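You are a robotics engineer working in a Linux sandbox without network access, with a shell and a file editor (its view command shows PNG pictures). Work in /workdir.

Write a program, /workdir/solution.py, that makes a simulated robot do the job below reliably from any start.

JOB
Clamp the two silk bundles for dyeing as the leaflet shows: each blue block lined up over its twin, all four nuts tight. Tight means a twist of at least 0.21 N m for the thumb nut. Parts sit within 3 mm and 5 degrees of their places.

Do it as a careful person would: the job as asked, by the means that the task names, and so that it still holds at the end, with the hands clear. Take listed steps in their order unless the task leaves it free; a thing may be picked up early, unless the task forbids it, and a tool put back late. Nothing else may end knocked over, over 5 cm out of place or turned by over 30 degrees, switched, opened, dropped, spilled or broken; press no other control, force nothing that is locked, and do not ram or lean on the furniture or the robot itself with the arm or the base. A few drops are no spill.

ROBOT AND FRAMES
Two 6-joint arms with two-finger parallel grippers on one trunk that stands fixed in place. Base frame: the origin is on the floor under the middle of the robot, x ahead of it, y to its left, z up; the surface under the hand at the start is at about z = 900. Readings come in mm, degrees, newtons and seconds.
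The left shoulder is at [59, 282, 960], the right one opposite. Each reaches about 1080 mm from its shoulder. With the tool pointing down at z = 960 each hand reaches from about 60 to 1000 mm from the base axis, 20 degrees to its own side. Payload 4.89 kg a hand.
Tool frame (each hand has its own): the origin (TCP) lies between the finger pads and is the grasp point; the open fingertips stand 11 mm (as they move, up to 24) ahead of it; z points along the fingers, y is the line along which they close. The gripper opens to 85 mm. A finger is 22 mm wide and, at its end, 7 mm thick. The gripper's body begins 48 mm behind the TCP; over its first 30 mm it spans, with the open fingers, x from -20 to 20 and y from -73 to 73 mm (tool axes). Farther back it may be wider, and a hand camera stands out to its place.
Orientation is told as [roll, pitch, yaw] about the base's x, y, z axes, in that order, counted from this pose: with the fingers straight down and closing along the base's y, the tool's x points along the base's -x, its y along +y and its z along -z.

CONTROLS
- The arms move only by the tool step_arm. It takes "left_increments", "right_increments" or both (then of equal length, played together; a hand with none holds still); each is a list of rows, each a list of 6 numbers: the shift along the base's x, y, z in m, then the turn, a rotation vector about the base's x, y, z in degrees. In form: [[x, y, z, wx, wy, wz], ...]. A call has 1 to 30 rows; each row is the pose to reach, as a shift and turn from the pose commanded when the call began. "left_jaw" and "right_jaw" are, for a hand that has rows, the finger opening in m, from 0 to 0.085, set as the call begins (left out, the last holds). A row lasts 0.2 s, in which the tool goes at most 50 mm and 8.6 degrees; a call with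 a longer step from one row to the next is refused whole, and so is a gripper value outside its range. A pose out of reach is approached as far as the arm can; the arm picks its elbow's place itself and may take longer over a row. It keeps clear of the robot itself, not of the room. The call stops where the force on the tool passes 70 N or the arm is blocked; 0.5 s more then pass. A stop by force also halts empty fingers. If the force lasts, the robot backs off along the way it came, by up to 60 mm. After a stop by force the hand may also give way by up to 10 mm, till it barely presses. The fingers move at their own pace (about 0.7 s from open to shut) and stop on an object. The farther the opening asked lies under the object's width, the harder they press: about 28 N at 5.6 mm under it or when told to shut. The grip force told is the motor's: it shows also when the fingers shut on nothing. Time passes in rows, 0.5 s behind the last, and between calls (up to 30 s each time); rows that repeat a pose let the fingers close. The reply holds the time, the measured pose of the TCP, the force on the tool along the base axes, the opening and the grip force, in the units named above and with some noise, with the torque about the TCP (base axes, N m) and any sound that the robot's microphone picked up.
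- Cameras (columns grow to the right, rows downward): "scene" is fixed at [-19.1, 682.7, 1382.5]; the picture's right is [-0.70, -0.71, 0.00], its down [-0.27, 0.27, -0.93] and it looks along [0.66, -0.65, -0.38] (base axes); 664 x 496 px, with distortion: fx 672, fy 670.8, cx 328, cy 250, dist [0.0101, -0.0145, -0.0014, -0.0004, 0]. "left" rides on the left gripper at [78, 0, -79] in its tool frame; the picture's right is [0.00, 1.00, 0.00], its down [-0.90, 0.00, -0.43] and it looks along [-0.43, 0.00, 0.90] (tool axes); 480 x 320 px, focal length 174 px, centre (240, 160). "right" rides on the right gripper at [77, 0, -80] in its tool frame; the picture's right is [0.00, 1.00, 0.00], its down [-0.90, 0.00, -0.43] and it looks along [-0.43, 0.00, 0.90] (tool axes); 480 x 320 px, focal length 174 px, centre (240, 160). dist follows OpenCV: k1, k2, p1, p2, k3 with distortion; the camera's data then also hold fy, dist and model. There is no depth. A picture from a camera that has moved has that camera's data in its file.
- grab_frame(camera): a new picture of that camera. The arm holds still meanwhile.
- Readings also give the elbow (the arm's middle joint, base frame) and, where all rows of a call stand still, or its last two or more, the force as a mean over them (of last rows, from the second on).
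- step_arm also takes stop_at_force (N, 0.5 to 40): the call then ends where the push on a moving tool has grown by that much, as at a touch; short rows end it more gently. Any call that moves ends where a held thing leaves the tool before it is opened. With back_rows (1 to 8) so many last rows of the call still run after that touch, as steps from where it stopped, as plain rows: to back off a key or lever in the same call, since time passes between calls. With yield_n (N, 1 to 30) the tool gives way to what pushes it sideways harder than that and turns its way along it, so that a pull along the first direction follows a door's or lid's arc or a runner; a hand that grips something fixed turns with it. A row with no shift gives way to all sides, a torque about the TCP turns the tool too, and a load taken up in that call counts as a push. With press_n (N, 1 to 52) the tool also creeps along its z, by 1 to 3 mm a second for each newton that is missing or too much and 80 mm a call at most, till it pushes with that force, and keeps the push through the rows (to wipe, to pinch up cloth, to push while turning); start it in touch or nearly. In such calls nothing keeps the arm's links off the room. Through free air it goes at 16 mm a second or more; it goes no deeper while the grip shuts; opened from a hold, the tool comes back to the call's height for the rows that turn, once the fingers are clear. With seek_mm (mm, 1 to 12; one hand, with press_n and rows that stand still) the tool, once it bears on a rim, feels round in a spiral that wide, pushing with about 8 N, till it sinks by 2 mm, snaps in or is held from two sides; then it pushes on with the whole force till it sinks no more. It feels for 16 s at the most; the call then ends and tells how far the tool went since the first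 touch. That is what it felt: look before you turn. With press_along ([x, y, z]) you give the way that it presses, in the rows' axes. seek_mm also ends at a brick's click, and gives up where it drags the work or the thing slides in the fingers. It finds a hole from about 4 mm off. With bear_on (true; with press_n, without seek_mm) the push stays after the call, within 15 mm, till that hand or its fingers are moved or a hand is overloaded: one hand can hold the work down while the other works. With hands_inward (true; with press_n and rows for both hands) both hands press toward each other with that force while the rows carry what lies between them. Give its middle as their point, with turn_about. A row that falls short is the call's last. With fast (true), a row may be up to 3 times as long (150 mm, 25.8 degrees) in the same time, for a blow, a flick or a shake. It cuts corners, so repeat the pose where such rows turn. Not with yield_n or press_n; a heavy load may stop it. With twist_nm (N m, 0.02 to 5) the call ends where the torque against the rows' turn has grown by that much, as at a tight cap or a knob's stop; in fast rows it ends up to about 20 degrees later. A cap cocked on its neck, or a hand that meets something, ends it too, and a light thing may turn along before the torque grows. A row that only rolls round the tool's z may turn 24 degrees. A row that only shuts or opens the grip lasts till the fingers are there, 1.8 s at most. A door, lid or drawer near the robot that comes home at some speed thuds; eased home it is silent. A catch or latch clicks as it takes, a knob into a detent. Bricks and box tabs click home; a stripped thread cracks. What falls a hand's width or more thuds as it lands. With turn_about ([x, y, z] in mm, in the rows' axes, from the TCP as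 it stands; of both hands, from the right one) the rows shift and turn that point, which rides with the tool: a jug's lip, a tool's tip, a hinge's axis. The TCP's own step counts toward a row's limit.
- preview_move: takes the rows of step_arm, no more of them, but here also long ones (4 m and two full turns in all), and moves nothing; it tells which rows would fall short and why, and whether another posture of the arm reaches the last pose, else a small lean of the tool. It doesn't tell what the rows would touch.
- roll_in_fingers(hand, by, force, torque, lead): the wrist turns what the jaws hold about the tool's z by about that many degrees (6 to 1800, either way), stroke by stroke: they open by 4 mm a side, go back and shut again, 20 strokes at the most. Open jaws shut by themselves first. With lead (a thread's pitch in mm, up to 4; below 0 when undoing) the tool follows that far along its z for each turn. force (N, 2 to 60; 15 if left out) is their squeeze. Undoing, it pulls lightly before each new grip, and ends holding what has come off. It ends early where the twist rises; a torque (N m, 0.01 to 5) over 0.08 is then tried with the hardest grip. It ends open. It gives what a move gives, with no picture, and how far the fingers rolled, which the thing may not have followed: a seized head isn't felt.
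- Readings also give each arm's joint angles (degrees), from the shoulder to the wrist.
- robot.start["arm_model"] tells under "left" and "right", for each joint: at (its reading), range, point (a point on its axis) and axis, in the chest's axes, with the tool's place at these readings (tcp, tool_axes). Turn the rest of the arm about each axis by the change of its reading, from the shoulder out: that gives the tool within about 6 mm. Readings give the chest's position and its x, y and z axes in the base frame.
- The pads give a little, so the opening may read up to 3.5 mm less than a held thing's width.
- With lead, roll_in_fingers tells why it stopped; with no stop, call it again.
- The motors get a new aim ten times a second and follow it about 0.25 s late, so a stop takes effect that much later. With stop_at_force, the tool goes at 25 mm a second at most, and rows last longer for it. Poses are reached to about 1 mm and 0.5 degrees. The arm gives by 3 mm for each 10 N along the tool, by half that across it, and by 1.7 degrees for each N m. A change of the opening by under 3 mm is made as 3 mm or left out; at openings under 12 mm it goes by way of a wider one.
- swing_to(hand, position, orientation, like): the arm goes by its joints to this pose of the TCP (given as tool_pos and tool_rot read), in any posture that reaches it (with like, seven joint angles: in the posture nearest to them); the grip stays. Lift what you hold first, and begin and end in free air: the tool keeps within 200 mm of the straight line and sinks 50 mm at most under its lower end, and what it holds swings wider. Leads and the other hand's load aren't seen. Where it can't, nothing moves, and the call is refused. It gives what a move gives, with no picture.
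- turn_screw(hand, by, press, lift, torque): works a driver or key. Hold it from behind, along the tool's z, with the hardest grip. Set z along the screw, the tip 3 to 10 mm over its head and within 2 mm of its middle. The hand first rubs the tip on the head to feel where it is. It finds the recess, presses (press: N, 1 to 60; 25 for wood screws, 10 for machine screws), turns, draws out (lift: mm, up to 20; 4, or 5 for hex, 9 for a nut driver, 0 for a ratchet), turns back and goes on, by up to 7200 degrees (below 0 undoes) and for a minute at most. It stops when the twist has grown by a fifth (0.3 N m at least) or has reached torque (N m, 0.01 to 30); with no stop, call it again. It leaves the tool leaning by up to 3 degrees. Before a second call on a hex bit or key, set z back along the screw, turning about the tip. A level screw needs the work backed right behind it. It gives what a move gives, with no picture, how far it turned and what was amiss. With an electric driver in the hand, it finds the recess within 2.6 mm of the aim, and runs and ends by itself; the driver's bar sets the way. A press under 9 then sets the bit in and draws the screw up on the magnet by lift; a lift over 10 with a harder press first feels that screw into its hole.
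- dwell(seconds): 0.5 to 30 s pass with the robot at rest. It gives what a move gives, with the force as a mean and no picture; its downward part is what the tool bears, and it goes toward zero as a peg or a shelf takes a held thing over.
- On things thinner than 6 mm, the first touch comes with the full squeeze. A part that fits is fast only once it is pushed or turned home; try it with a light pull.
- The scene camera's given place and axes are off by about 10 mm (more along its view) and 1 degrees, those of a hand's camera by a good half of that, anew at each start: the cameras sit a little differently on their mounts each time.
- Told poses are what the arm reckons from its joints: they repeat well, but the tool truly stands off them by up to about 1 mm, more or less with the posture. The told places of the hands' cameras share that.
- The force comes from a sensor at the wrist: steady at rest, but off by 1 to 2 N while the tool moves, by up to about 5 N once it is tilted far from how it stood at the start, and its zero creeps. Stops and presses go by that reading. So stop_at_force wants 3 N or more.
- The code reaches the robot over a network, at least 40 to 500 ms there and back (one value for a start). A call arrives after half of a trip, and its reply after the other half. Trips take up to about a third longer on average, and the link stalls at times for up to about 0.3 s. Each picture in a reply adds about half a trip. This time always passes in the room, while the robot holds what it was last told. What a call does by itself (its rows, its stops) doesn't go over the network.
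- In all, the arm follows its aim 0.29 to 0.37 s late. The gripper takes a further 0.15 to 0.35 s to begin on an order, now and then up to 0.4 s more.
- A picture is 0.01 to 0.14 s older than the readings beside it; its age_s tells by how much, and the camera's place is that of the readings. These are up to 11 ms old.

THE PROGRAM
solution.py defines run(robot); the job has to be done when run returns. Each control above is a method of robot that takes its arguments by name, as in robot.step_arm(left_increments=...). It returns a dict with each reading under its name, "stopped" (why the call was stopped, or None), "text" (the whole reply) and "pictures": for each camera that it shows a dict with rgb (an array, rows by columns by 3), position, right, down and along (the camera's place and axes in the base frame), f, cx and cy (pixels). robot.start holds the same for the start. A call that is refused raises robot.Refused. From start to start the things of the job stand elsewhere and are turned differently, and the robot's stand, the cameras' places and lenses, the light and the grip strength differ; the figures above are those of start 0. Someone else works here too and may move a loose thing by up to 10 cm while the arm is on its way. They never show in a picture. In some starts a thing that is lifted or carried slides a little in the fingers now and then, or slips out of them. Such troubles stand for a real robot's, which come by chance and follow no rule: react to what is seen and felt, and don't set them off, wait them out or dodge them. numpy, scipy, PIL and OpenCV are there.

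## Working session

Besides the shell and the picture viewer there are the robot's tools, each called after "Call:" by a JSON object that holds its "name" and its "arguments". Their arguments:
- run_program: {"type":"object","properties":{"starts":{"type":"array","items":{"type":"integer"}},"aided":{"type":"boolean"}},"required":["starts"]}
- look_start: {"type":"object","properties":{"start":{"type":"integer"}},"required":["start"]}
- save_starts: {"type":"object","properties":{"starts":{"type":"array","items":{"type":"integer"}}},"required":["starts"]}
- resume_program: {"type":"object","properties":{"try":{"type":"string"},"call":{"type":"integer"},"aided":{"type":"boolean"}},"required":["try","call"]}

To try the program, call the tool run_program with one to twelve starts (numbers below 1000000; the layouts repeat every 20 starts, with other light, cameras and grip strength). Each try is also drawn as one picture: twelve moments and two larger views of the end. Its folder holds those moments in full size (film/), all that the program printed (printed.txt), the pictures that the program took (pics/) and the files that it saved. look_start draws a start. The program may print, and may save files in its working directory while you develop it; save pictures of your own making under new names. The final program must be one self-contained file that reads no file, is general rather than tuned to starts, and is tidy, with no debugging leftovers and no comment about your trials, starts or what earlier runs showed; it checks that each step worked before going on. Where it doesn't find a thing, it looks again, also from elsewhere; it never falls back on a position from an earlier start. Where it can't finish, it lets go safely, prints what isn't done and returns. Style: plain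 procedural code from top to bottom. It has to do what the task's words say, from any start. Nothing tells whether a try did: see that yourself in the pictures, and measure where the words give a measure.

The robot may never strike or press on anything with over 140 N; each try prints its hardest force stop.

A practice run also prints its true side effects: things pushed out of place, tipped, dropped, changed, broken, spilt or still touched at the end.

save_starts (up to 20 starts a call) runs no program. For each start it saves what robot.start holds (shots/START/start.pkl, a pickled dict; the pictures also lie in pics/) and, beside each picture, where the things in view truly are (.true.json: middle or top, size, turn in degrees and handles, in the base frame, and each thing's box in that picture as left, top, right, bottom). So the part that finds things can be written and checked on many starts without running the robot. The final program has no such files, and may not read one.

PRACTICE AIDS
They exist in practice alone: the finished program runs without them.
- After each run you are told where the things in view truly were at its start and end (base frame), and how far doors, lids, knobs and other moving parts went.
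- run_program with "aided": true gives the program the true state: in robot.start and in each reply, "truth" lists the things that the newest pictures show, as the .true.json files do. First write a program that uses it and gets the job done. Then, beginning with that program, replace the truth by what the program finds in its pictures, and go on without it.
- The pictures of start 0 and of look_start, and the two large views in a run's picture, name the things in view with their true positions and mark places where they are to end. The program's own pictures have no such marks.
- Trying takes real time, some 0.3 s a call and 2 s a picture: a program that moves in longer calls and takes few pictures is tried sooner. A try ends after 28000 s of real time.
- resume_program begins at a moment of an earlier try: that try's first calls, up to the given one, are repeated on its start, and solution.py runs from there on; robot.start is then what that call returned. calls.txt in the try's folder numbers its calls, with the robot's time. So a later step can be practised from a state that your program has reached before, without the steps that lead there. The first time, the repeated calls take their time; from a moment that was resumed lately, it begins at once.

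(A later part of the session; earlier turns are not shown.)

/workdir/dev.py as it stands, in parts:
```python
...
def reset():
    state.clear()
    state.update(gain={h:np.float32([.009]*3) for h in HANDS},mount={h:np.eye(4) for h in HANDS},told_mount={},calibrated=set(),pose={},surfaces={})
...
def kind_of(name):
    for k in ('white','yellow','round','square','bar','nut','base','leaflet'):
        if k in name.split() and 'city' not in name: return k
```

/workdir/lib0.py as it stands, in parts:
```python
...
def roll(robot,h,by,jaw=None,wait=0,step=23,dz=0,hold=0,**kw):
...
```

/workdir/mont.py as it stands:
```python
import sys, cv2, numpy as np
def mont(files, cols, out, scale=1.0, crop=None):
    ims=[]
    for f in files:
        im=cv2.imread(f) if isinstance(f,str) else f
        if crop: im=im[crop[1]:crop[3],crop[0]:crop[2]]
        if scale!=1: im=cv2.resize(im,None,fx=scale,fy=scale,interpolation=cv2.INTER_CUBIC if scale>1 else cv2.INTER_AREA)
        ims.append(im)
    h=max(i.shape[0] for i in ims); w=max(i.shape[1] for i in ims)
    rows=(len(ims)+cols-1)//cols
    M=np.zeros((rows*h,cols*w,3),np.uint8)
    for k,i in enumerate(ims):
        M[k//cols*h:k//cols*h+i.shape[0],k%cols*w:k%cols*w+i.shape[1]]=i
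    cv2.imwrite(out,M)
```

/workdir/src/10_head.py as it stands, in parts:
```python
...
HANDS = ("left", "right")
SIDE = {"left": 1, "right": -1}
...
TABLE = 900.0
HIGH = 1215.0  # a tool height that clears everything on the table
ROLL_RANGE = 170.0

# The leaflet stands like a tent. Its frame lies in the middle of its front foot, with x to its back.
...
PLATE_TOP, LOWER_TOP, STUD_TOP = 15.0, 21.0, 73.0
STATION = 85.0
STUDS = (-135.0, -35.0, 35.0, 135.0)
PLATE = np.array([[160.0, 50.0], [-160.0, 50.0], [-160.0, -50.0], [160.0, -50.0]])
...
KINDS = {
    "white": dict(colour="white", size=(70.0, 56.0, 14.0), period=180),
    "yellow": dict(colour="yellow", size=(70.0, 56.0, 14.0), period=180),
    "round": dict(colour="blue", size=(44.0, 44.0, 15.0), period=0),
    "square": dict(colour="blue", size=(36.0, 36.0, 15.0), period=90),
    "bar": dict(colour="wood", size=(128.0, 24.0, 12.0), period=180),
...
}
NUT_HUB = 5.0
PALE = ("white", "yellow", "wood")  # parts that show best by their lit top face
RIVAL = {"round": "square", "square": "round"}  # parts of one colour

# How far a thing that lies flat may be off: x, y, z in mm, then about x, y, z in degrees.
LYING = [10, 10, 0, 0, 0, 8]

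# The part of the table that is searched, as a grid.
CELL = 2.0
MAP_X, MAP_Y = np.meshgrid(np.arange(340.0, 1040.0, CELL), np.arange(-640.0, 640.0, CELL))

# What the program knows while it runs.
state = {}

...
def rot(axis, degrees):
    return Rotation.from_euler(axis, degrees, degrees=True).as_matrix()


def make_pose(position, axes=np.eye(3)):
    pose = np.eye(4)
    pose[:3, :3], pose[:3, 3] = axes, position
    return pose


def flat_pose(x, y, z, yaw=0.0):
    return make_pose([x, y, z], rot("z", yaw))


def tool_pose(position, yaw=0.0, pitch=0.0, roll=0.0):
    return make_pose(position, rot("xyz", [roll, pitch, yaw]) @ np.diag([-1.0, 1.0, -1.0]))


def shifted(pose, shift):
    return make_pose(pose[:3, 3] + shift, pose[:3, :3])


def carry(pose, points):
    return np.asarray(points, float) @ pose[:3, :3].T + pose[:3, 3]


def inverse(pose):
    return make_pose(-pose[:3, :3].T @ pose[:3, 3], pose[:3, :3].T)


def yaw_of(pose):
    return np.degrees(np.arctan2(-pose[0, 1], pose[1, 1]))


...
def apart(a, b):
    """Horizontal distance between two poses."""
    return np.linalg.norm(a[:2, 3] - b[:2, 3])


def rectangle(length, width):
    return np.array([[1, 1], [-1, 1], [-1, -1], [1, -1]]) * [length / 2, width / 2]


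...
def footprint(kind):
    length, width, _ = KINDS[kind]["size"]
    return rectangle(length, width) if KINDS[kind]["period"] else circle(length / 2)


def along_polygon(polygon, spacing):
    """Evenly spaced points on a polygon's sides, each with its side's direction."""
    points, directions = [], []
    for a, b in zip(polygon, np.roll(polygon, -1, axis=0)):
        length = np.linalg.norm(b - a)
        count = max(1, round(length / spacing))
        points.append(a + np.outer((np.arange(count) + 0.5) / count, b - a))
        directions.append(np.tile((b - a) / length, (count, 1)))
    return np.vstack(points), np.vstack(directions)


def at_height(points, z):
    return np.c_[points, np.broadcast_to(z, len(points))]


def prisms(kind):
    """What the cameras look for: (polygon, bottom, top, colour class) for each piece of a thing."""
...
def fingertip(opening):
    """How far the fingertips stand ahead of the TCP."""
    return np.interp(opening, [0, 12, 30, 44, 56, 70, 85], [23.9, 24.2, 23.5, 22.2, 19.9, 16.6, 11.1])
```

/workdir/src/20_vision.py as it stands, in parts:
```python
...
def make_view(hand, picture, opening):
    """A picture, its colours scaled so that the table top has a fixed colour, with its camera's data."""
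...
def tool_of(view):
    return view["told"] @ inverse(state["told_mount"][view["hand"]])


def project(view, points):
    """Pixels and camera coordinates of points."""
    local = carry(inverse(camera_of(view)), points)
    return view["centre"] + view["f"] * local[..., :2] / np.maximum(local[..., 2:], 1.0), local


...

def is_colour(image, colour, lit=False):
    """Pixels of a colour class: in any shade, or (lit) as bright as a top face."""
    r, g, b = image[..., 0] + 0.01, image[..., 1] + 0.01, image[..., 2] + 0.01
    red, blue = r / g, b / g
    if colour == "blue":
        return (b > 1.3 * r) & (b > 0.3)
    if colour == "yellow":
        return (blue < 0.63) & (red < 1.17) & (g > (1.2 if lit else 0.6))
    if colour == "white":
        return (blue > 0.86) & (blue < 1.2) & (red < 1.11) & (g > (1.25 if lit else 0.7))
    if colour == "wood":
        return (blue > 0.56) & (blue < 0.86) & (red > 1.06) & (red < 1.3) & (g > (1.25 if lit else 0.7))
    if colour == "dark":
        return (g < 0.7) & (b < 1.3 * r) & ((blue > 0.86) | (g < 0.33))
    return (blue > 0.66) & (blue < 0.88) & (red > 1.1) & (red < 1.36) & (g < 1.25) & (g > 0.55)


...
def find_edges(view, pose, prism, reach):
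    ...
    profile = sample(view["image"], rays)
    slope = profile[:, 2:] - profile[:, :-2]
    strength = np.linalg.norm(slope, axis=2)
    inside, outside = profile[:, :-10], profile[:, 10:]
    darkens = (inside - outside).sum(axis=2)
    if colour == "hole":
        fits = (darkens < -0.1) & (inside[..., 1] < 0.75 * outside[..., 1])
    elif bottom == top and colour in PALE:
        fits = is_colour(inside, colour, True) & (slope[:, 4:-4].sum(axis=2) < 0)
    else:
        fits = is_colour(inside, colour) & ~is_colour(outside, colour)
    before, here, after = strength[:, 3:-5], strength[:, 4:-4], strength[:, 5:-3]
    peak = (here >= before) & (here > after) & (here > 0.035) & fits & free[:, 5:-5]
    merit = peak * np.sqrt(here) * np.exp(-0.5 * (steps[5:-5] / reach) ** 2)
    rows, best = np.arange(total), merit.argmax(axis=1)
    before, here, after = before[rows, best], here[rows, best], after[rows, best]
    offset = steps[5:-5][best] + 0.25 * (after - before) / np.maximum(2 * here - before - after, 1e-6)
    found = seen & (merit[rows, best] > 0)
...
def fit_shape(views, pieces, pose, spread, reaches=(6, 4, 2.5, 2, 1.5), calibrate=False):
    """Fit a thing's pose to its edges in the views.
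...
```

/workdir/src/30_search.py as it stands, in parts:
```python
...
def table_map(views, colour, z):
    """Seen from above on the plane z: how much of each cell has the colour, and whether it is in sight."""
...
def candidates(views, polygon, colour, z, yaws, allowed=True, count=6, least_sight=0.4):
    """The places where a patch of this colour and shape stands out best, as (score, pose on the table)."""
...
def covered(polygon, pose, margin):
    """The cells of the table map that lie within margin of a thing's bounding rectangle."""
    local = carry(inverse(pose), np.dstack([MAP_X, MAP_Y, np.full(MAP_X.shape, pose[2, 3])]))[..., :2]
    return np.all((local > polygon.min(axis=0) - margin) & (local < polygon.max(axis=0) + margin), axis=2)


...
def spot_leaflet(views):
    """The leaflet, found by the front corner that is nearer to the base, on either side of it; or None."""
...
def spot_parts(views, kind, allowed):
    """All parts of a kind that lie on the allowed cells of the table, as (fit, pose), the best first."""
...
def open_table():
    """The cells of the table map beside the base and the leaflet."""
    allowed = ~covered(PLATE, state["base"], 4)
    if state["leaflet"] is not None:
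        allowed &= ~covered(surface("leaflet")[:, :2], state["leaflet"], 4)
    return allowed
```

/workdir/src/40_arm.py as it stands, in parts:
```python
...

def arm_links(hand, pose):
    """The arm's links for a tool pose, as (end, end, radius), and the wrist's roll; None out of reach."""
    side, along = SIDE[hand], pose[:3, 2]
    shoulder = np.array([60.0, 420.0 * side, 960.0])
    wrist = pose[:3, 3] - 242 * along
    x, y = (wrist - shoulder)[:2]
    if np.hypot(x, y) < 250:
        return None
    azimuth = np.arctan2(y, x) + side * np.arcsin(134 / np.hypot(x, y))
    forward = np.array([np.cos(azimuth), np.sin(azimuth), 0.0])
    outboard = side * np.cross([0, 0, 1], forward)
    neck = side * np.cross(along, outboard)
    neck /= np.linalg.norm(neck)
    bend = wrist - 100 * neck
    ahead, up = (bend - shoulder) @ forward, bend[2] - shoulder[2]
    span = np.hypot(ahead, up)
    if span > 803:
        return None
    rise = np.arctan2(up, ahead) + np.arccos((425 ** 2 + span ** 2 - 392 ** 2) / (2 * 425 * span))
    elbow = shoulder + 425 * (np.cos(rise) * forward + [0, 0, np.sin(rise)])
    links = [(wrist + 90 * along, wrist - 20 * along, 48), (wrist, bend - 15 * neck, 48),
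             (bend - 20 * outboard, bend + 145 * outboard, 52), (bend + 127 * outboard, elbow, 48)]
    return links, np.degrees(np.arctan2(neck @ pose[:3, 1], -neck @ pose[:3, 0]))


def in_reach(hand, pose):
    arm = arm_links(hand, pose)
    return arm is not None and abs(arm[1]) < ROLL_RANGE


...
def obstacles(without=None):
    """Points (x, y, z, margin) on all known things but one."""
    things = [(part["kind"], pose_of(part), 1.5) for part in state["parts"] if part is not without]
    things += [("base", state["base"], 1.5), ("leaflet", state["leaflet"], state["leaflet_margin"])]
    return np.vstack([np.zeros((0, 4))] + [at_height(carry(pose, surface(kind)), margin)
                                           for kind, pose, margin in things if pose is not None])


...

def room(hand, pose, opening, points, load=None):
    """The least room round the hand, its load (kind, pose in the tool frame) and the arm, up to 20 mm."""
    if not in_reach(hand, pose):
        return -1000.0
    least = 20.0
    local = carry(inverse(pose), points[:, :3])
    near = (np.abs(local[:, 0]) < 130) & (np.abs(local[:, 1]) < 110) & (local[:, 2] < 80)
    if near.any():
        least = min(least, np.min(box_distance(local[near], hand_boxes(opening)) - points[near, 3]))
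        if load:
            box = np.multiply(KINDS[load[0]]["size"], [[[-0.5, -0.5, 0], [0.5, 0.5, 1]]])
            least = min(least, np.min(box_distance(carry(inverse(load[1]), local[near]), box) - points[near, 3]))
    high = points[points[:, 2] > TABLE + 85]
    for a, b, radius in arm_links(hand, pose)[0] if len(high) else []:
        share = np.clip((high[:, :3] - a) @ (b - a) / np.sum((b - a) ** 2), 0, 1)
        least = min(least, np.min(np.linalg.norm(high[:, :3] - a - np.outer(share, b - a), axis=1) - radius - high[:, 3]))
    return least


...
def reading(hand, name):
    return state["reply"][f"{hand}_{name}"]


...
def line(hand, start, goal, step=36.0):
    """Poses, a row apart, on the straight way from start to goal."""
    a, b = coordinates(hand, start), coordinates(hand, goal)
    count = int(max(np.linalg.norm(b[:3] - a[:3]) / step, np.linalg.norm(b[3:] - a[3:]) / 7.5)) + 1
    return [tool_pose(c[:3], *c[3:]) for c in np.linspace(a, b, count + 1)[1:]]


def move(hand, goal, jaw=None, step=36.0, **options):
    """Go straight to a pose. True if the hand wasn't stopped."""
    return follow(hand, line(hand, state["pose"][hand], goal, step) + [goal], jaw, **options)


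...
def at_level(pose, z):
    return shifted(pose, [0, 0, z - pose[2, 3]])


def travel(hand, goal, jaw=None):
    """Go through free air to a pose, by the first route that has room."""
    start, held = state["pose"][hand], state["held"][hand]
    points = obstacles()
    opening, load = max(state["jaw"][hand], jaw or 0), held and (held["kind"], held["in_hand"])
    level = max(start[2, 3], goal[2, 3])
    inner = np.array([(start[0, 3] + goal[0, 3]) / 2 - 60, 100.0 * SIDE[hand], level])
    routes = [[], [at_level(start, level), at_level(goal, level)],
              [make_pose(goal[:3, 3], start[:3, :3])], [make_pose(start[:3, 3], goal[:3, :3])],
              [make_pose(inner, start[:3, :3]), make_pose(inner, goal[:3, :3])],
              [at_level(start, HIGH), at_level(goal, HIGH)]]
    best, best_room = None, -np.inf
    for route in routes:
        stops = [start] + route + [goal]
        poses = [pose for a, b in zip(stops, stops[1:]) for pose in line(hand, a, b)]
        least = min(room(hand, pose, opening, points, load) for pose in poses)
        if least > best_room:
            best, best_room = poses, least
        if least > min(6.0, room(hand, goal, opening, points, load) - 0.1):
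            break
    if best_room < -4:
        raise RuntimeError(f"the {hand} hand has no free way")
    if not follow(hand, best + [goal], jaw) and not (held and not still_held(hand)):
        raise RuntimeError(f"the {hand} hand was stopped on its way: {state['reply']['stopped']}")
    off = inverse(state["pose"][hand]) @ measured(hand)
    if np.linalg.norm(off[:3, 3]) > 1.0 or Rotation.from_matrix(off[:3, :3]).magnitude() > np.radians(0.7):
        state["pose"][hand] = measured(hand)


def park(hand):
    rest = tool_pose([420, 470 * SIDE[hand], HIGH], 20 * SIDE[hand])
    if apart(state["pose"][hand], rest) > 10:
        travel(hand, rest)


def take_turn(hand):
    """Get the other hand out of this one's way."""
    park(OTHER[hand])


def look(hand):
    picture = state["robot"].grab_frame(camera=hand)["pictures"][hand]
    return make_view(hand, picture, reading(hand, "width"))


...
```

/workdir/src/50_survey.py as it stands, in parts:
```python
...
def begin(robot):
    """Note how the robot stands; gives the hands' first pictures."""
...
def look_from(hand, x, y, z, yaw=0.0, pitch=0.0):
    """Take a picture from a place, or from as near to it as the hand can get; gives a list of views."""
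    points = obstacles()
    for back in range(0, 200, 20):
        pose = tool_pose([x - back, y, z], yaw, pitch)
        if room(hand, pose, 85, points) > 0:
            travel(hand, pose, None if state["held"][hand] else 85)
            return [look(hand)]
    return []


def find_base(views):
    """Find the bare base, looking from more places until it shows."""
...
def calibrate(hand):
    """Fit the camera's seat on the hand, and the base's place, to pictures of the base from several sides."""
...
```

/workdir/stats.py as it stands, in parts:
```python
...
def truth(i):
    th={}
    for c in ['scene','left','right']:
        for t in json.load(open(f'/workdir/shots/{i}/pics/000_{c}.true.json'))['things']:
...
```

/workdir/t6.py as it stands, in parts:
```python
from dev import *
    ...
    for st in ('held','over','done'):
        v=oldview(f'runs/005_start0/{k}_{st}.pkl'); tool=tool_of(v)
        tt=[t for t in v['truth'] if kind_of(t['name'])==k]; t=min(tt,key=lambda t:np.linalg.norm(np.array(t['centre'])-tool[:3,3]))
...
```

View /workdir/v/a.png

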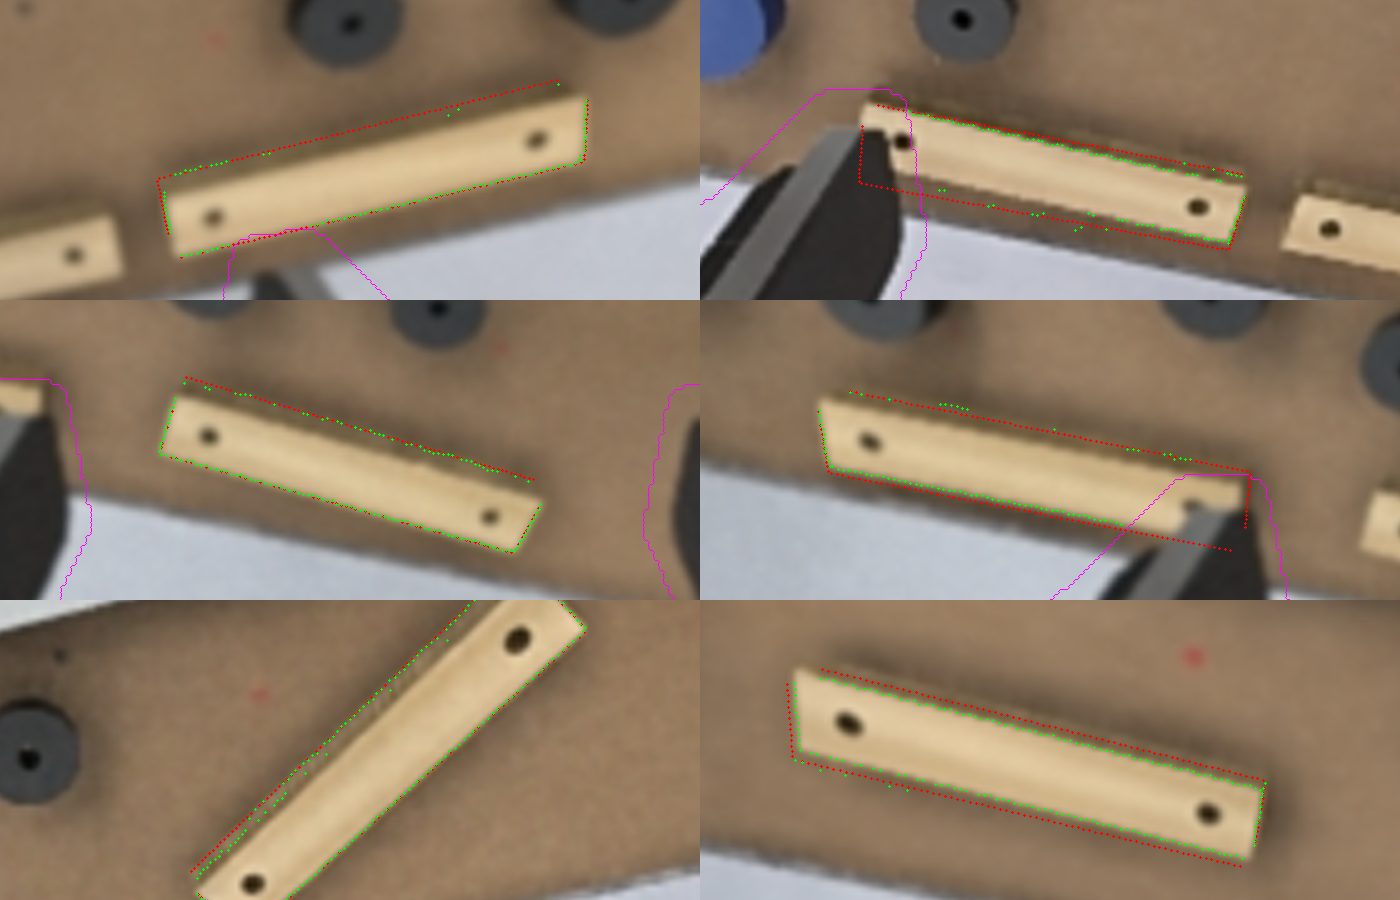

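```bash
cd /workdir; sed -i "s/        v=oldview(f'runs\/005_start0\/{k}_{st}.pkl')/        if (k,st)==('nut','done'): st='down'\n        v=oldview(f'runs\/005_start0\/{k}_{st}.pkl')/" t6.py; python t6.py | tail -1
```

```text
nut down tool (604.29 205.14 993.68) y-0.12 t0.12 true (605.00 205.00 968.00) y92.00 t0.00 fit (605.72 205.13 966.76) y92.00 t0.71 0.79 0.71 rel [-1.48 -0.05 26.91]
```

View /workdir/v/a.png

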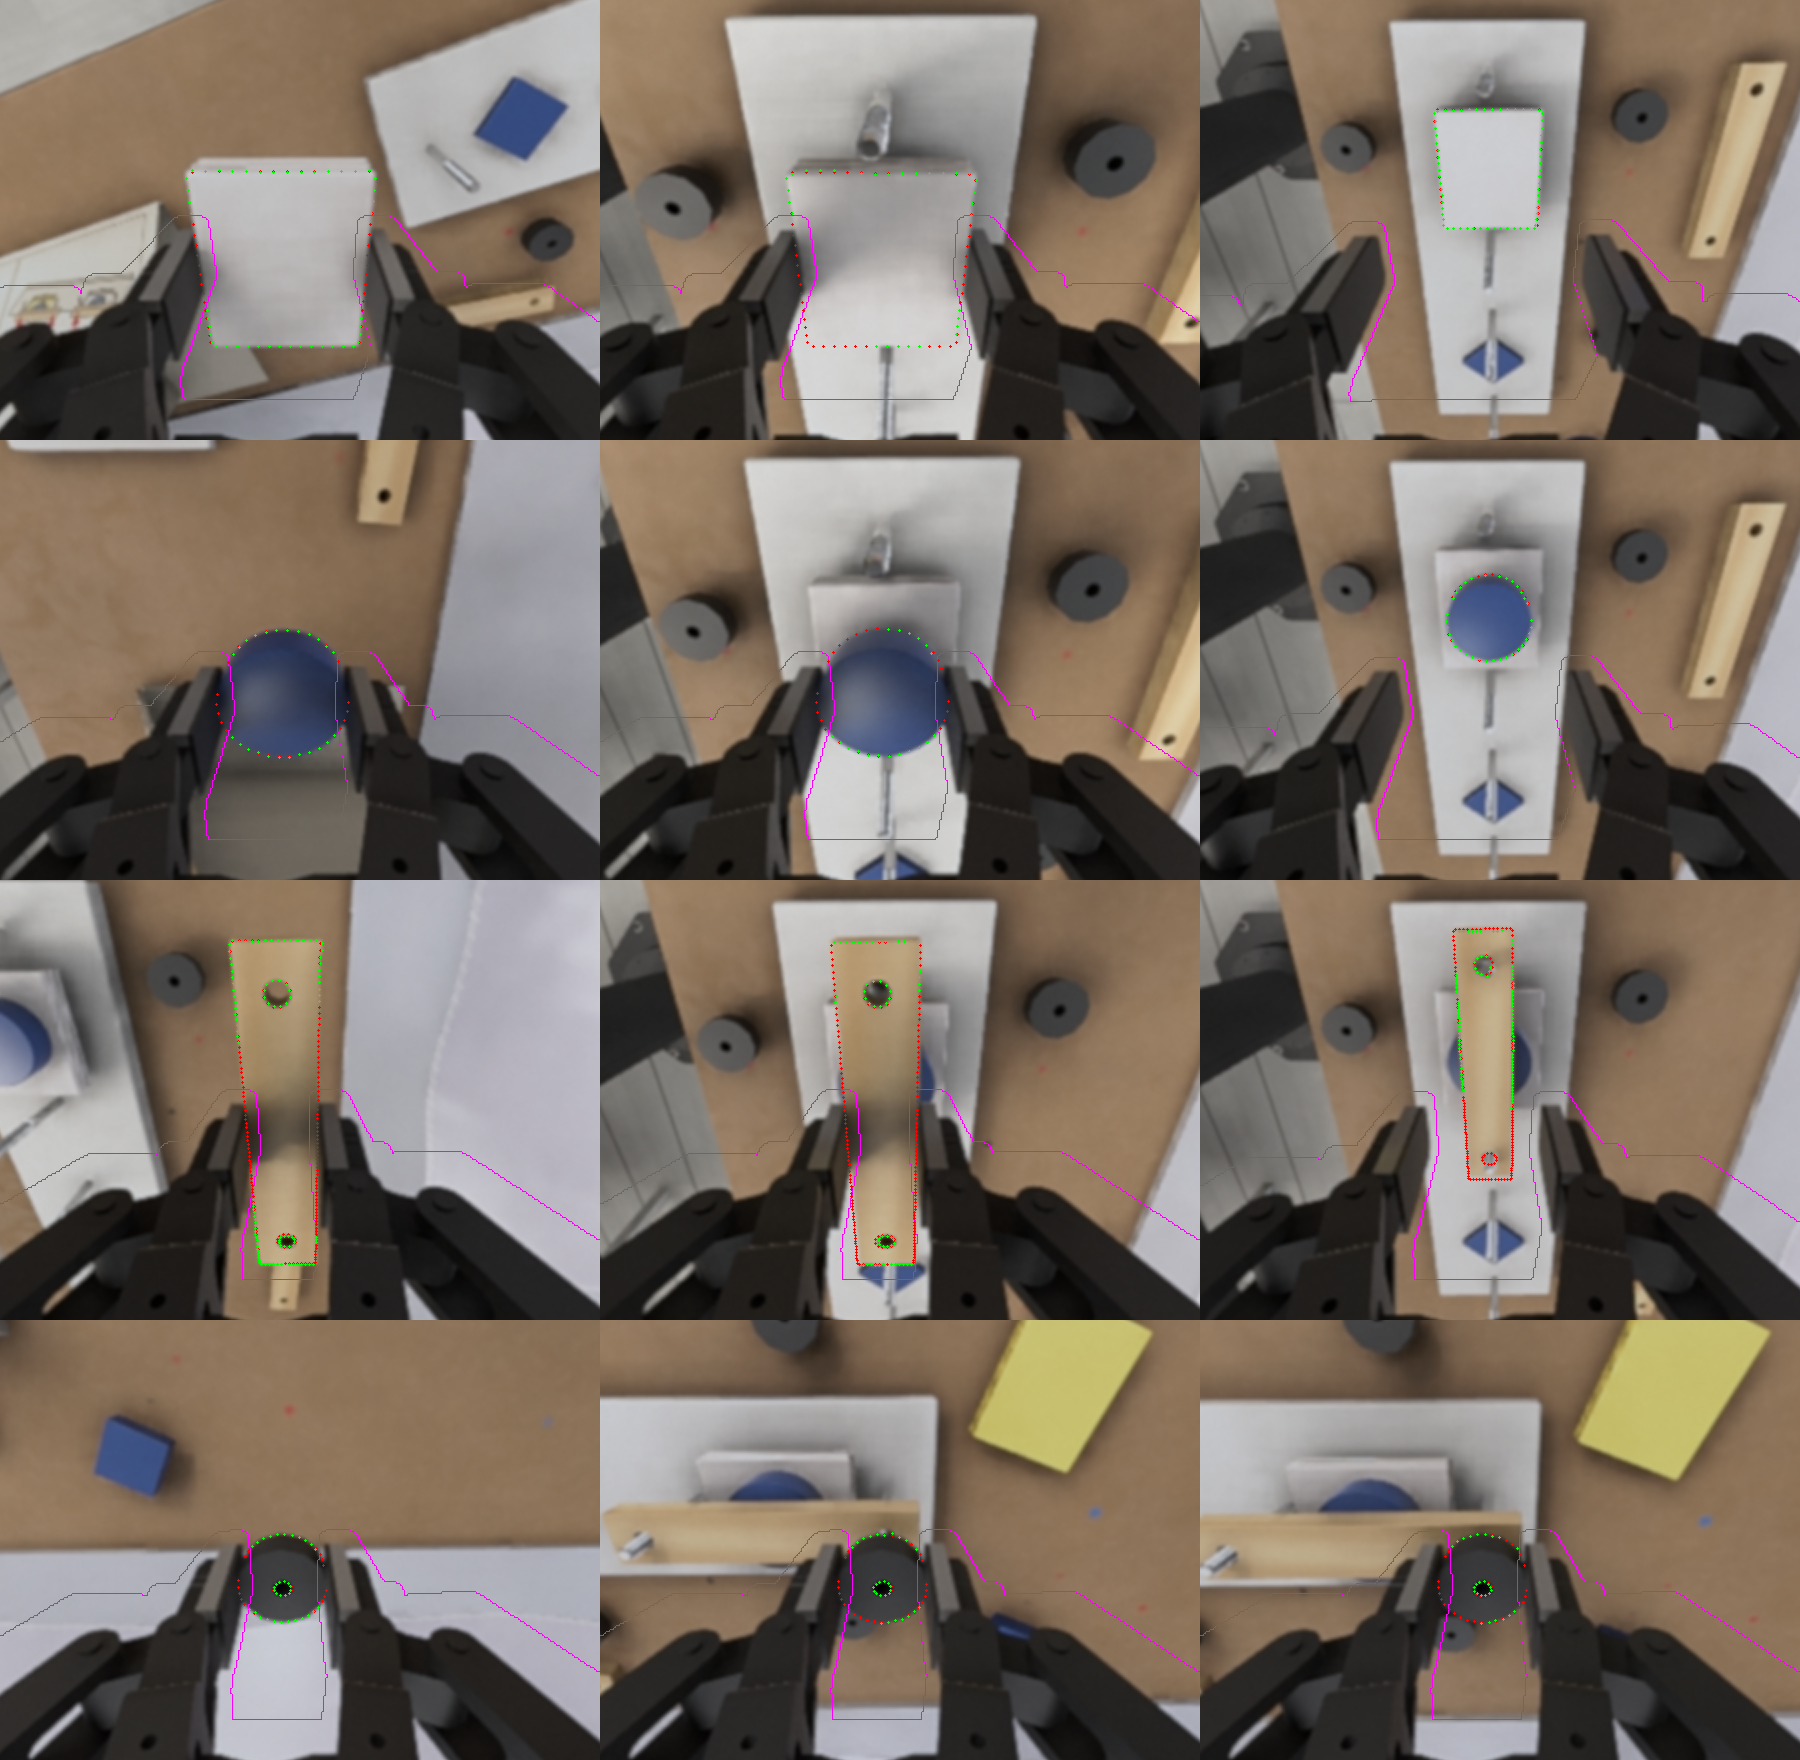

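```bash
cd /workdir; python - <<'E'
p='/workdir/src/20_vision.py'; s=open(p).read()
s=s.replace('''        fits = is_colour(inside, colour, True) & (slope[:, 4:-4].sum(axis=2) < 0)
''','''        onto_plate = is_colour(outside, "white", True) & (colour != "white")
        fits = is_colour(inside, colour, True) & ((slope[:, 4:-4].sum(axis=2) < 0) | onto_plate)
''')
s=s.replace('''def is_colour(''','''def past_load(view):
    """The view without the pixels that a held part covers."""
    held = state["held"][view["hand"]]
    if held is None:
        return view
    length, width, height = KINDS[held["kind"]]["size"]
    corners = np.vstack([at_height(rectangle(length + 8, width + 8), z) for z in (-3, height + 3)])
    pixels, _ = project(view, carry(tool_of(view) @ held["in_hand"], corners))
    mask = cv2.fillConvexPoly(view["mask"].copy(), cv2.convexHull(np.round(pixels).astype(np.int32)), 0)
    return dict(view, mask=mask)


def is_colour(''')
open(p,'w').write(s)
p='/workdir/src/10_head.py'; s=open(p).read()
s=s.replace('''    """Evenly spaced points on a polygon's sides, each with its side's direction."""
    points, directions = [], []
    for a, b in zip(polygon, np.roll(polygon, -1, axis=0)):''','''    """Evenly spaced points on a polygon's sides (two corners make one side), each with its side's direction."""
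    points, directions = [], []
    for a, b in zip(polygon, np.roll(polygon, -1, axis=0)) if len(polygon) > 2 else [polygon]:''')
s=s.replace('''ROLL_RANGE = 170.0
''','''CARRY = 1025.0  # a tool height that carries a part over the studs
ROLL_RANGE = 170.0
''')
s=s.replace('''NUT_HUB = 5.0
''','''NUT_HUB = 5.0
BAR_TOP = 62.0
THREAD_PITCH = 1.0
TIGHT = 0.35  # N m; well over what the job asks, and under what the fingers can hold

# The leaflet's steps: each part with its seat on the base (x, height of its underside, turn).
STEPS = [
    ("white", -STATION, 21.0, 0), ("yellow", STATION, 21.0, 0),
    ("round", -STATION, 35.0, 0), ("square", STATION, 35.0, 45),
    ("bar", -STATION, 50.0, 0), ("bar", STATION, 50.0, 0),
] + [("nut", stud, 67.6, 0) for stud in STUDS]
ON_STUDS = ("bar", "nut")
''')
open(p,'w').write(s)
p='/workdir/src/40_arm.py'; s=open(p).read()
a=s.index('def travel('); b=s.index('def park(')
s=s[:a]+'''def above(hand, pose, z):
    """The pose raised to a height, and drawn in toward the shoulder as far as reach demands."""
    inward = np.r_[np.array([60, 420 * SIDE[hand]]) - pose[:2, 3], 0]
    raised = [shifted(at_level(pose, max(z, pose[2, 3])), inward * share) for share in np.arange(0, 0.3, 0.01)]
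    return next((option for option in raised if in_reach(hand, option)), raised[0])


def travel(hand, goal, jaw=None):
    """Go through free air to a pose, by the first route that has room. False if a held part got away."""
    start, held = state["pose"][hand], state["held"][hand]
    points = obstacles()
    opening, load = max(state["jaw"][hand], jaw or 0), held and (held["kind"], held["in_hand"])
    level = max(start[2, 3], goal[2, 3], CARRY)
    up, down = above(hand, start, level), above(hand, goal, level)
    inner = np.array([min(start[0, 3], goal[0, 3]) - 40, (start[1, 3] + goal[1, 3]) / 4, level + 15])
    routes = [[up, down], [up, make_pose(down[:3, 3], up[:3, :3]), down], [up, make_pose(up[:3, 3], down[:3, :3]), down],
              [up, make_pose(inner, up[:3, :3]), make_pose(inner, down[:3, :3]), down],
              [make_pose(inner, up[:3, :3]), make_pose(inner, down[:3, :3])],
              [above(hand, start, HIGH), above(hand, goal, HIGH)]]
    if min(start[2, 3], goal[2, 3]) >= CARRY - 1 or apart(start, goal) < 15:
        routes.insert(0, [])
    enough = min(6.0, *(room(hand, pose, opening, points, load) - 0.5 for pose in (start, goal)))
    best, best_room = None, -np.inf
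    for route in routes:
        stops = [start] + route + [goal]
        legs = [(a, b) for a, b in zip(stops, stops[1:]) if not np.allclose(a, b, atol=0.01)] or [(start, goal)]
        least = min(room(hand, pose, opening, points, load, 8) for a, b in legs for pose in line(hand, a, b, 15))
        if least > best_room:
            best, best_room = legs, least
        if least > max(enough, -3):
            break
    if best_room < -4:
        raise RuntimeError(f"the {hand} hand has no free way")
    arrived = follow(hand, [pose for a, b in best for pose in line(hand, a, b) + [b]], jaw)
    if held and not still_held(hand):
        return False
    if not arrived:
        raise RuntimeError(f"the {hand} hand was stopped on its way: {state['reply']['stopped']}")
    off = inverse(state["pose"][hand]) @ measured(hand)
    if np.linalg.norm(off[:3, 3]) > 1.3 or Rotation.from_matrix(off[:3, :3]).magnitude() > np.radians(0.7):
        state["pose"][hand] = measured(hand)
    return True


def lower(hand, goal, force=4.0):
    """Feel down to a pose. True if the hand touched something on the way."""
    return not move(hand, goal, step=2.5, stop_at_force=force)


'''+s[b:]
s=s.replace('''def arm_links(hand, pose):''','''def arm_links(hand, pose, stretch=0.0):''').replace('if span > 803:','if span > 803 + stretch:')
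s=s.replace('''def in_reach(hand, pose):
    arm = arm_links(hand, pose)
    return arm is not None and abs(arm[1]) < ROLL_RANGE''','''def in_reach(hand, pose, stretch=0.0):
    arm = arm_links(hand, pose, stretch)
    return arm is not None and abs(arm[1]) < ROLL_RANGE + stretch / 2''')
s=s.replace('def room(hand, pose, opening, points, load=None):','def room(hand, pose, opening, points, load=None, stretch=0.0):').replace('''    if not in_reach(hand, pose):
        return -1000.0''','''    if not in_reach(hand, pose, stretch):
        return -1000.0''').replace('in arm_links(hand, pose)[0] if len(high)','in arm_links(hand, pose, stretch)[0] if len(high)')
s=s.replace('''    return make_view(hand, picture, reading(hand, "width"))''','''    return make_view(hand, picture, reading(hand, "width"))''')
open(p,'w').write(s)

p='/workdir/src/50_survey.py'; s=open(p).read()
s=s.replace('''            travel(hand, pose, None if state["held"][hand] else 85)
            return [look(hand)]''','''            travel(hand, pose, None if state["held"][hand] else 85)
            return [past_load(look(hand))]''')
s+='''

def sweep(hand, extra=False):
    """Pictures of the table on this hand's side of the base; with extra, from further places."""
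    take_turn(hand)
    (x, y), side = state["base"][:2, 3], SIDE[hand]
    places = [(20, 290, HIGH, 0), (-40, 130, 1150, 0), (70, 150, 1110, 0)]
    if extra:
        places = [(-120, 330, HIGH, 0), (150, 330, HIGH, 0), (160, 60, 1150, -20), (-110, 40, 1150, 0), (0, 60, 1130, 90)]
    return [view for ahead, aside, z, yaw in places for view in look_from(hand, x + ahead, y + aside * side, z, yaw * side)]


def map_parts(views):
    """Give each loose part its place from the views; gives the kinds of which one is missing."""
    missing, allowed = [], open_table()
    for kind in KINDS:
        loose = [part for part in state["parts"]
                 if part["kind"] == kind and "on_base" not in part and "in_hand" not in part]
        found = spot_parts(views, kind, allowed) if loose else []
        for part, (_, pose) in zip(loose, found + [(0, None)] * len(loose)):
            part["pose"] = pose
        if len(found) < len(loose):
            missing.append(kind)
    return missing


def find_parts(views=()):
    """Map the loose parts, with fresh pictures unless some are given, and look further if one is missing."""
    views = list(views) or [view for hand in HANDS for view in sweep(hand)]
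    for hand in HANDS:
        if not map_parts(views):
            return views
        views += sweep(hand, extra=True)
    map_parts(views)
    return views


def survey(robot):
    """Find the base and the leaflet, calibrate both hand cameras, and map the parts and the bare table."""
    views = begin(robot)
    for hand in HANDS:
        move(hand, at_level(state["pose"][hand], HIGH))
    state["base"] = find_base(views)
    state["leaflet"] = next((pose for pose in map(spot_leaflet, [views[1:2], views[:1]]) if pose is not None), None)
    views = []
    for hand in HANDS:
        for _ in range(3):
            close, fits = calibrate(hand)
            if fits:
                break
            state["mount"][hand] = np.eye(4)
            state["base"] = find_base(close[:1])
        else:
            raise RuntimeError(f"the {hand} camera's pictures of the base don't agree")
        views += [close[0], close[-1]] + sweep(hand)
    leaflet = spot_leaflet(views)
    if leaflet is not None:
        state["leaflet"], state["leaflet_margin"] = leaflet, 7.0
    state["parts"] = [dict(kind=step[0], pose=None) for step in STEPS]
    views = find_parts(views)
    state["bare"] = table_map(views, "table", TABLE)[0] > 0.5
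    for part in state["parts"]:
        if part["pose"] is not None:
            state["bare"] |= covered(footprint(part["kind"]), part["pose"], 10)


def fit_base(view):
    """Fit the base where it is thought to be. True if its sides and one end show there."""
    pose, support, _ = fit_shape([view], prisms("base")[:1], state["base"], [4, 4, 0, 0, 0, 2])
    ends = [fit_shape([view], [(PLATE[corners], 0.0, PLATE_TOP, "white")], pose, np.zeros(6), [1.5])
            for corners in ([3, 0], [1, 2])]
    if support < 0.45 or max(end_support * end_sight for _, end_support, end_sight in ends) < 0.3:
        return False
    state["base"] = pose
    return True


def find_base_again(hand):
    """Look for the base round its last place, whatever has been built on it."""
    x, y = state["base"][:2, 3]
    for ahead, aside, z in ((-10, 30, 1120), (-40, 60, HIGH), (70, 0, 1170), (-110, 0, 1170)):
        for view in look_from(hand, x + ahead, y + aside * SIDE[hand], z):
            if fit_base(view):
                return
            last, yaw = state["base"], round(yaw_of(state["base"]))
            for _, guess in candidates([view], PLATE, "white", TABLE + 10, range(yaw - 60, yaw + 61, 5), count=3):
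                state["base"] = fit_shape([view], prisms("base")[:1], guess, LYING)[0]
                if fit_base(view):
                    return
            state["base"] = last
    raise RuntimeError("the clamp base is not to be seen")
'''
open(p,'w').write(s)
E
cat > src/60_plan.py <<'E'


# ---------------------------------------------------------------- choosing grips

def grip_width(kind, across):
    return KINDS[kind]["size"][0 if across else 1]


def open_width(kind, across):
    return min(85.0, grip_width(kind, across) + 14)


def grip_pose(kind, style, turn):
    """The tool's pose in a part's frame: the fingertips end just over the part's underside."""
    _, across, lean, offset = style
    along = tool_pose([0, 0, 0], 0, lean)[:3, 2]
    pad = [offset, 0, 3.0 - 7 * along[2] + 11 * abs(along[0])]
    return flat_pose(0, 0, 0, turn) @ tool_pose(pad - (fingertip(grip_width(kind, across)) - 7) * along, 0, lean)


def grip_styles(kind, final):
    """Ways to hold a part, as (hand, across its length, lean, offset); final ones are fit to put it on its seat."""
    bundle = KINDS[kind]["size"][1] > 50
    leans = (0,) if final and kind in ON_STUDS else (0, 12, -12, 24, -24) if final else (0, 12, -12, 24, -24, 40, -40)
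    offsets = (0,) if final else (0, 25, -25) if kind == "bar" else (0, 12, -12) if bundle else (0,)
    crossings = (False, True) if bundle and not final else (False,)
    return [(hand, across, lean, offset) for hand in HANDS for across in crossings for lean in leans for offset in offsets]


def best_grips(kind, pose, styles, points):
    """For each style that works on a part at this pose: the least cost, and the turn of the hand that has it."""
    best = {}
    points = points[np.linalg.norm(points[:, :2] - pose[:2, 3], axis=1) < 450]
    on_base = np.all(np.abs(carry(inverse(state["base"]), pose[:3, 3])[:2]) < PLATE[0])
    for style in styles:
        hand, across, lean, offset = style
        for turn in range(90 * across, 360, KINDS[kind]["period"] or 15):
            tool = pose @ grip_pose(kind, style, turn)
            least = 8.0
            for stop in [tool, shifted(tool, [0, 0, 35]), above(hand, tool, tool[2, 3] + 65), above(hand, tool, CARRY)]:
                least = min(least, room(hand, stop, open_width(kind, across), points)) if least > 0 else least
            if least > 0:
                cost = 3 * (8 - least) + 0.4 * abs(lean) + 0.5 * abs(offset) + 3 * across
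                cost += 0.03 * abs(arm_links(hand, tool)[1]) - 0.01 * SIDE[hand] * pose[1, 3]
                inward = (state["base"] - pose)[:2, 3] @ tool[:2, 0] / max(apart(state["base"], pose), 1)
                cost += 8 * (on_base and inward > 0.6)
                best[style] = min(best.get(style, (np.inf, 0)), (cost, turn))
    return best


def cheapest_move(kind, source, target, picks, places):
    """The cheapest style that works at both ends, as a dict; or None."""
    shared = [(picks[style][0] + places[style][0], style) for style in picks if style in places]
    if not shared:
        return None
    cost, style = min(shared)
    return dict(cost=cost, style=style, hand=style[0], grip=grip_pose(kind, style, picks[style][1]),
                target=target @ flat_pose(0, 0, 0, places[style][1] - picks[style][1]))


def free_spots(kind, points, near):
    """Places on the bare table where a part can be put down, the roomiest and nearest first."""
    free = state["bare"].astype(np.uint8)
    low = points[(points[:, 2] < TABLE + 200)]
    cells = np.round((low[:, :2] - [MAP_X[0, 0], MAP_Y[0, 0]]) / CELL).astype(int)
    cells = cells[np.all((cells >= 0) & (cells < free.shape[::-1]), axis=1)]
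    free = cv2.morphologyEx(free, cv2.MORPH_CLOSE, np.ones((5, 5), np.uint8))
    free[cells[:, 1], cells[:, 0]] = 0
    clearance = CELL * cv2.distanceTransform(free, cv2.DIST_L2, 5)
    rim = np.round(along_polygon(footprint(kind), 6)[0])
    spots = []
    for yaw in range(0, KINDS[kind]["period"] or 1, 45):
        least = clearance.copy()
        for dx, dy in np.round(rim @ rot("z", yaw)[:2, :2].T / CELL).astype(int):
            least = np.minimum(least, np.roll(clearance, (-dy, -dx), axis=(0, 1)))
        merit = np.where(least > 7, np.minimum(least, 25) - 0.1 * np.hypot(MAP_X - near[0], MAP_Y - near[1]), -np.inf)
        for _ in range(6):
            cell = np.unravel_index(merit.argmax(), merit.shape)
            if np.isfinite(merit[cell]):
                spots.append((merit[cell], flat_pose(MAP_X[cell], MAP_Y[cell], TABLE, yaw)))
                merit[np.hypot(MAP_X - MAP_X[cell], MAP_Y - MAP_Y[cell]) < 50] = -np.inf
    return [pose for _, pose in sorted(spots, key=lambda entry: -entry[0])]


def plan_move(parts, seat):
    """The best move of one of these parts onto the seat or, failing that, to a spot from where that is possible."""
    kind, target = parts[0]["kind"], state["base"] @ seat
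    final, moves = grip_styles(kind, True), []
    for part in parts:
        points = obstacles(part)
        places = best_grips(kind, target, final, points)
        move_there = cheapest_move(kind, part["pose"], target, best_grips(kind, part["pose"], final, points), places)
        if move_there:
            moves.append(dict(move_there, part=part, seat=inverse(state["base"]) @ move_there["target"]))
    for part in [] if moves else parts:
        points = obstacles(part)
        picks = best_grips(kind, part["pose"], grip_styles(kind, False), points)
        places = best_grips(kind, target, final, points)
        for spot in free_spots(kind, points, (state["base"][:2, 3] + target[:2, 3]) / 2) if picks else []:
            onward = cheapest_move(kind, spot, target, best_grips(kind, spot, list(places), points), places)
            easiest = sorted(picks, key=picks.get)[:6]
            first = onward and cheapest_move(kind, part["pose"], spot, picks, best_grips(kind, spot, easiest, points))
            if first:
                moves.append(dict(first, cost=first["cost"] + onward["cost"], part=part, seat=None))
                if sum(move_aside["part"] is part for move_aside in moves) > 3:
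                    break
    return min(moves, key=lambda option: option["cost"]) if moves else None
E
sed -i 's/def cheapest_move(kind, source, target/def cheapest_move(kind, target/; s/cheapest_move(kind, part\["pose"\], /cheapest_move(kind, /; s/cheapest_move(kind, spot, target,/cheapest_move(kind, target,/' src/60_plan.py
cat > t7.py <<'E'
from dev import *
from stats import truth
import sys,time
LEAF={2:(752,-558,-88),8:(829,-600,-90),11:(776,-541,-90)}
def setup(i):
    reset(); T=truth(i)
    b=[t for t in T if kind_of(t['name'])=='base'][0]
    l=([(*t['centre'][:2],t['yaw']) for t in T if kind_of(t['name'])=='leaflet']+[LEAF.get(i)])[0]
    state.update(base=flat_pose(*b['centre'][:2],900,b['yaw']),leaflet=flat_pose(l[0],l[1],900,l[2]+90)@flat_pose(-96,-2,0),leaflet_margin=7,held={h:None for h in HANDS},jaw={h:85 for h in HANDS})
    state['parts']=[dict(kind=kind_of(t['name']),pose=flat_pose(*t['centre'][:2],900,t['yaw']+45*('square' in t['name']))) for t in T if kind_of(t['name']) in KINDS]
    state['bare']=(MAP_X>b['centre'][0]-105)&(MAP_X<b['centre'][0]+185)&(MAP_Y<520)
def follow(hand,poses,jaw=None,**k):
    state['pose'][hand]=poses[-1]
    if jaw: state['jaw'][hand]=jaw
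    return True
def measured(h): return state['pose'][h]
def still_held(h): return True
import dev
for n in ('follow','measured','still_held'): setattr(dev,n,globals()[n])
for i in map(int,sys.argv[1:]):
    setup(i); t0=time.time(); out=[]
    for kind,u,z,yaw in STEPS:
        seat=flat_pose(u,0,z,yaw)
        for k in range(3):
            m=plan_move([p for p in state['parts'] if p['kind']==kind and 'on_base' not in p],seat)
            if m is None: out.append(kind+':NONE!!!'); break
            h,ac,le,of=m['style']; part=m['part']
            out.append('%s%s:%s%s%s%s(%.0f)'%(kind[:2],'' if m['seat'] is not None else '>>',h[0].upper(),'x'*ac,'%+d'%le if le else '','o%d'%of if of else '',m['cost']))
            state['pose'][h]=tool_pose([420,470*SIDE[h],HIGH],20*SIDE[h]); tool=part['pose']@m['grip']
            try:
                state['jaw'][h]=open_width(kind,ac)
                travel(h,above(h,tool,CARRY)); travel(h,shifted(tool,[0,0,35]))
                part['pose']=None; part['in_hand']=inverse(m['grip']); state['held'][h]=part; state['jaw'][h]=grip_width(kind,ac)
                travel(h,above(h,tool,CARRY)); travel(h,above(h,m['target']@m['grip'],CARRY))
            except RuntimeError as e: out.append('NOWAY!!!')
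            state['held'][h]=None; part.pop('in_hand',0)
            if m['seat'] is None: part['pose']=m['target']
            else: part['on_base']=m['seat']; break
    print(i,' '.join(out),'%.0fs'%(time.time()-t0),flush=True)
E
(python t7.py 0 1 2 3 4 5 6 7 8 9 > /tmp/a.txt &  python t7.py 10 11 12 13 14 15 16 17 18 19 > /tmp/b.txt; wait); cat /tmp/a.txt /tmp/b.txt
```

```text
0 wh:L(5) ye:L(1) ro:L(13) sq:L(14) ba:L(18) ba:L(23) nu:L(-5) nu:L(-2) nu:L(0) nu:L(3) 9s
1 wh:R(8) ye:L(3) ro:R-12(22) sq:L(15) ba:L(20) ba:R(25) nu:L(-2) nu:L(-0) nu:R(-1) nu>>:R+12(6) nu:R(-3) 15s
2 wh:R(3) ye:L(5) ro:R-12(22) sq:L(16) ba:R(27) ba>>:R-24(38) ba:R(17) nu:L(-3) nu:L(-1) nu:R(-1) nu:R(7) 9s
3 wh:R+12(15) ye:L(4) ro:R-12(22) sq:L(16) ba:L(19) ba:R(19) nu:L(-2) nu:R(-2) nu:R(-1) nu:R(-1) 7s
4 wh:R(3) ye:L(3) ro:R-24(34) sq:L(16) ba:L(19) ba:R(18) nu:L(-4) nu:R(-3) nu:R(-3) nu:R(-1) 6s
5 wh:R(3) ye:R(3) ro:R(10) sq:R(16) ba:L(20) ba:L(26) nu:L(-3) nu:R(-1) nu:R(0) nu:R(16) 7s
6 wh:R+24(42) ye:L(4) ro:L(11) sq:L(12) ba:L(17) ba:L(22) nu:L(-6) nu:L(-1) nu:R(-1) nu:R(-0) 9s
7 wh:R(3) ye:R(5) ro:R(9) sq:L(17) ba:R(21) bar:NONE!!! nu:R(-2) nu:R(-1) nu:L(0) nu:R(3) 8s
8 wh:R(-0) ye:L+24(30) ro:R(11) sq:R+12(28) ba:L(17) ba>>:R-12(32) ba:R(15) nu:R(-2) nu:R(-2) nu:R(-2) nu>>:R-24(12) nu:R(-4) 12s
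9 wh:R(4) ye:L(3) ro:R-12(23) sq:L(15) ba:L(18) ba:R(17) nu:L(-4) nu:L(-2) nu:R(-1) nu:R(1) 8s
10 wh>>:Rx-12(33) wh:L(2) ye:L(5) ro:R-24(33) sq:L(17) ba:L(21) ba>>:R-24(42) ba:R(25) nu:R(-0) nu:R(-1) nu:R(-1) nu:R(9) 10s
11 wh:R(2) ye:L(4) ro:R-24(34) sq:L(16) ba:L(20) ba:R(19) nu:L(-4) nu:L(-1) nu:R(-2) nu:R(12) 8s
12 wh:R(2) ye:L(3) ro:R-24(32) sq:L(16) ba:L(20) ba:L(25) nu:L(-1) nu:R(0) nu:R(-0) nu:R(2) 9s
13 wh:L(3) ye:L(1) ro:L-24(34) sq:L(17) ba:L(17) ba:R(23) nu:L(-4) nu:L(-1) nu:L(0) nu:L(3) 8s
14 wh:R(0) ye:L(0) ro:R(9) sq:L(13) ba:R(18) ba:L(19) nu:R(-3) nu:R(-1) nu:L(-1) nu:L(-1) 7s
15 wh:L(9) ye:L(2) ro:L(12) sq:L(13) ba:L(17) ba:R(21) nu:L(-4) nu:L(-2) nu:L(-1) nu:R(-1) 7s
16 wh:R(11) ye:L(3) ro:R(11) sq:L(15) ba:L(19) ba:R(19) nu:L(-2) nu:R(-2) nu:R(-2) nu:R(-2) 9s
17 wh:R(4) ye:L(3) ro:R-24(33) sq:L(15) ba:L(18) ba>>:R+12(26) ba:R(18) nu:L(-1) nu:R(-1) nu:R(-1) nu:R(-1) 10s
18 wh:L+24(40) ye:L(1) ro:L-24(33) sq:L(13) ba:L(18) ba:L(23) nu:L(-4) nu:L(-2) nu:R(-0) nu:L(1) 8s
19 wh:R+24(29) ye:L(3) ro:L-12(28) sq:L(15) ba:L(18) ba>>:L-12(35) ba:R(20) nu:L(-4) nu:L(-0) nu:R(-1) nu>>:L-24(25) nu:R(-2) 14s
```

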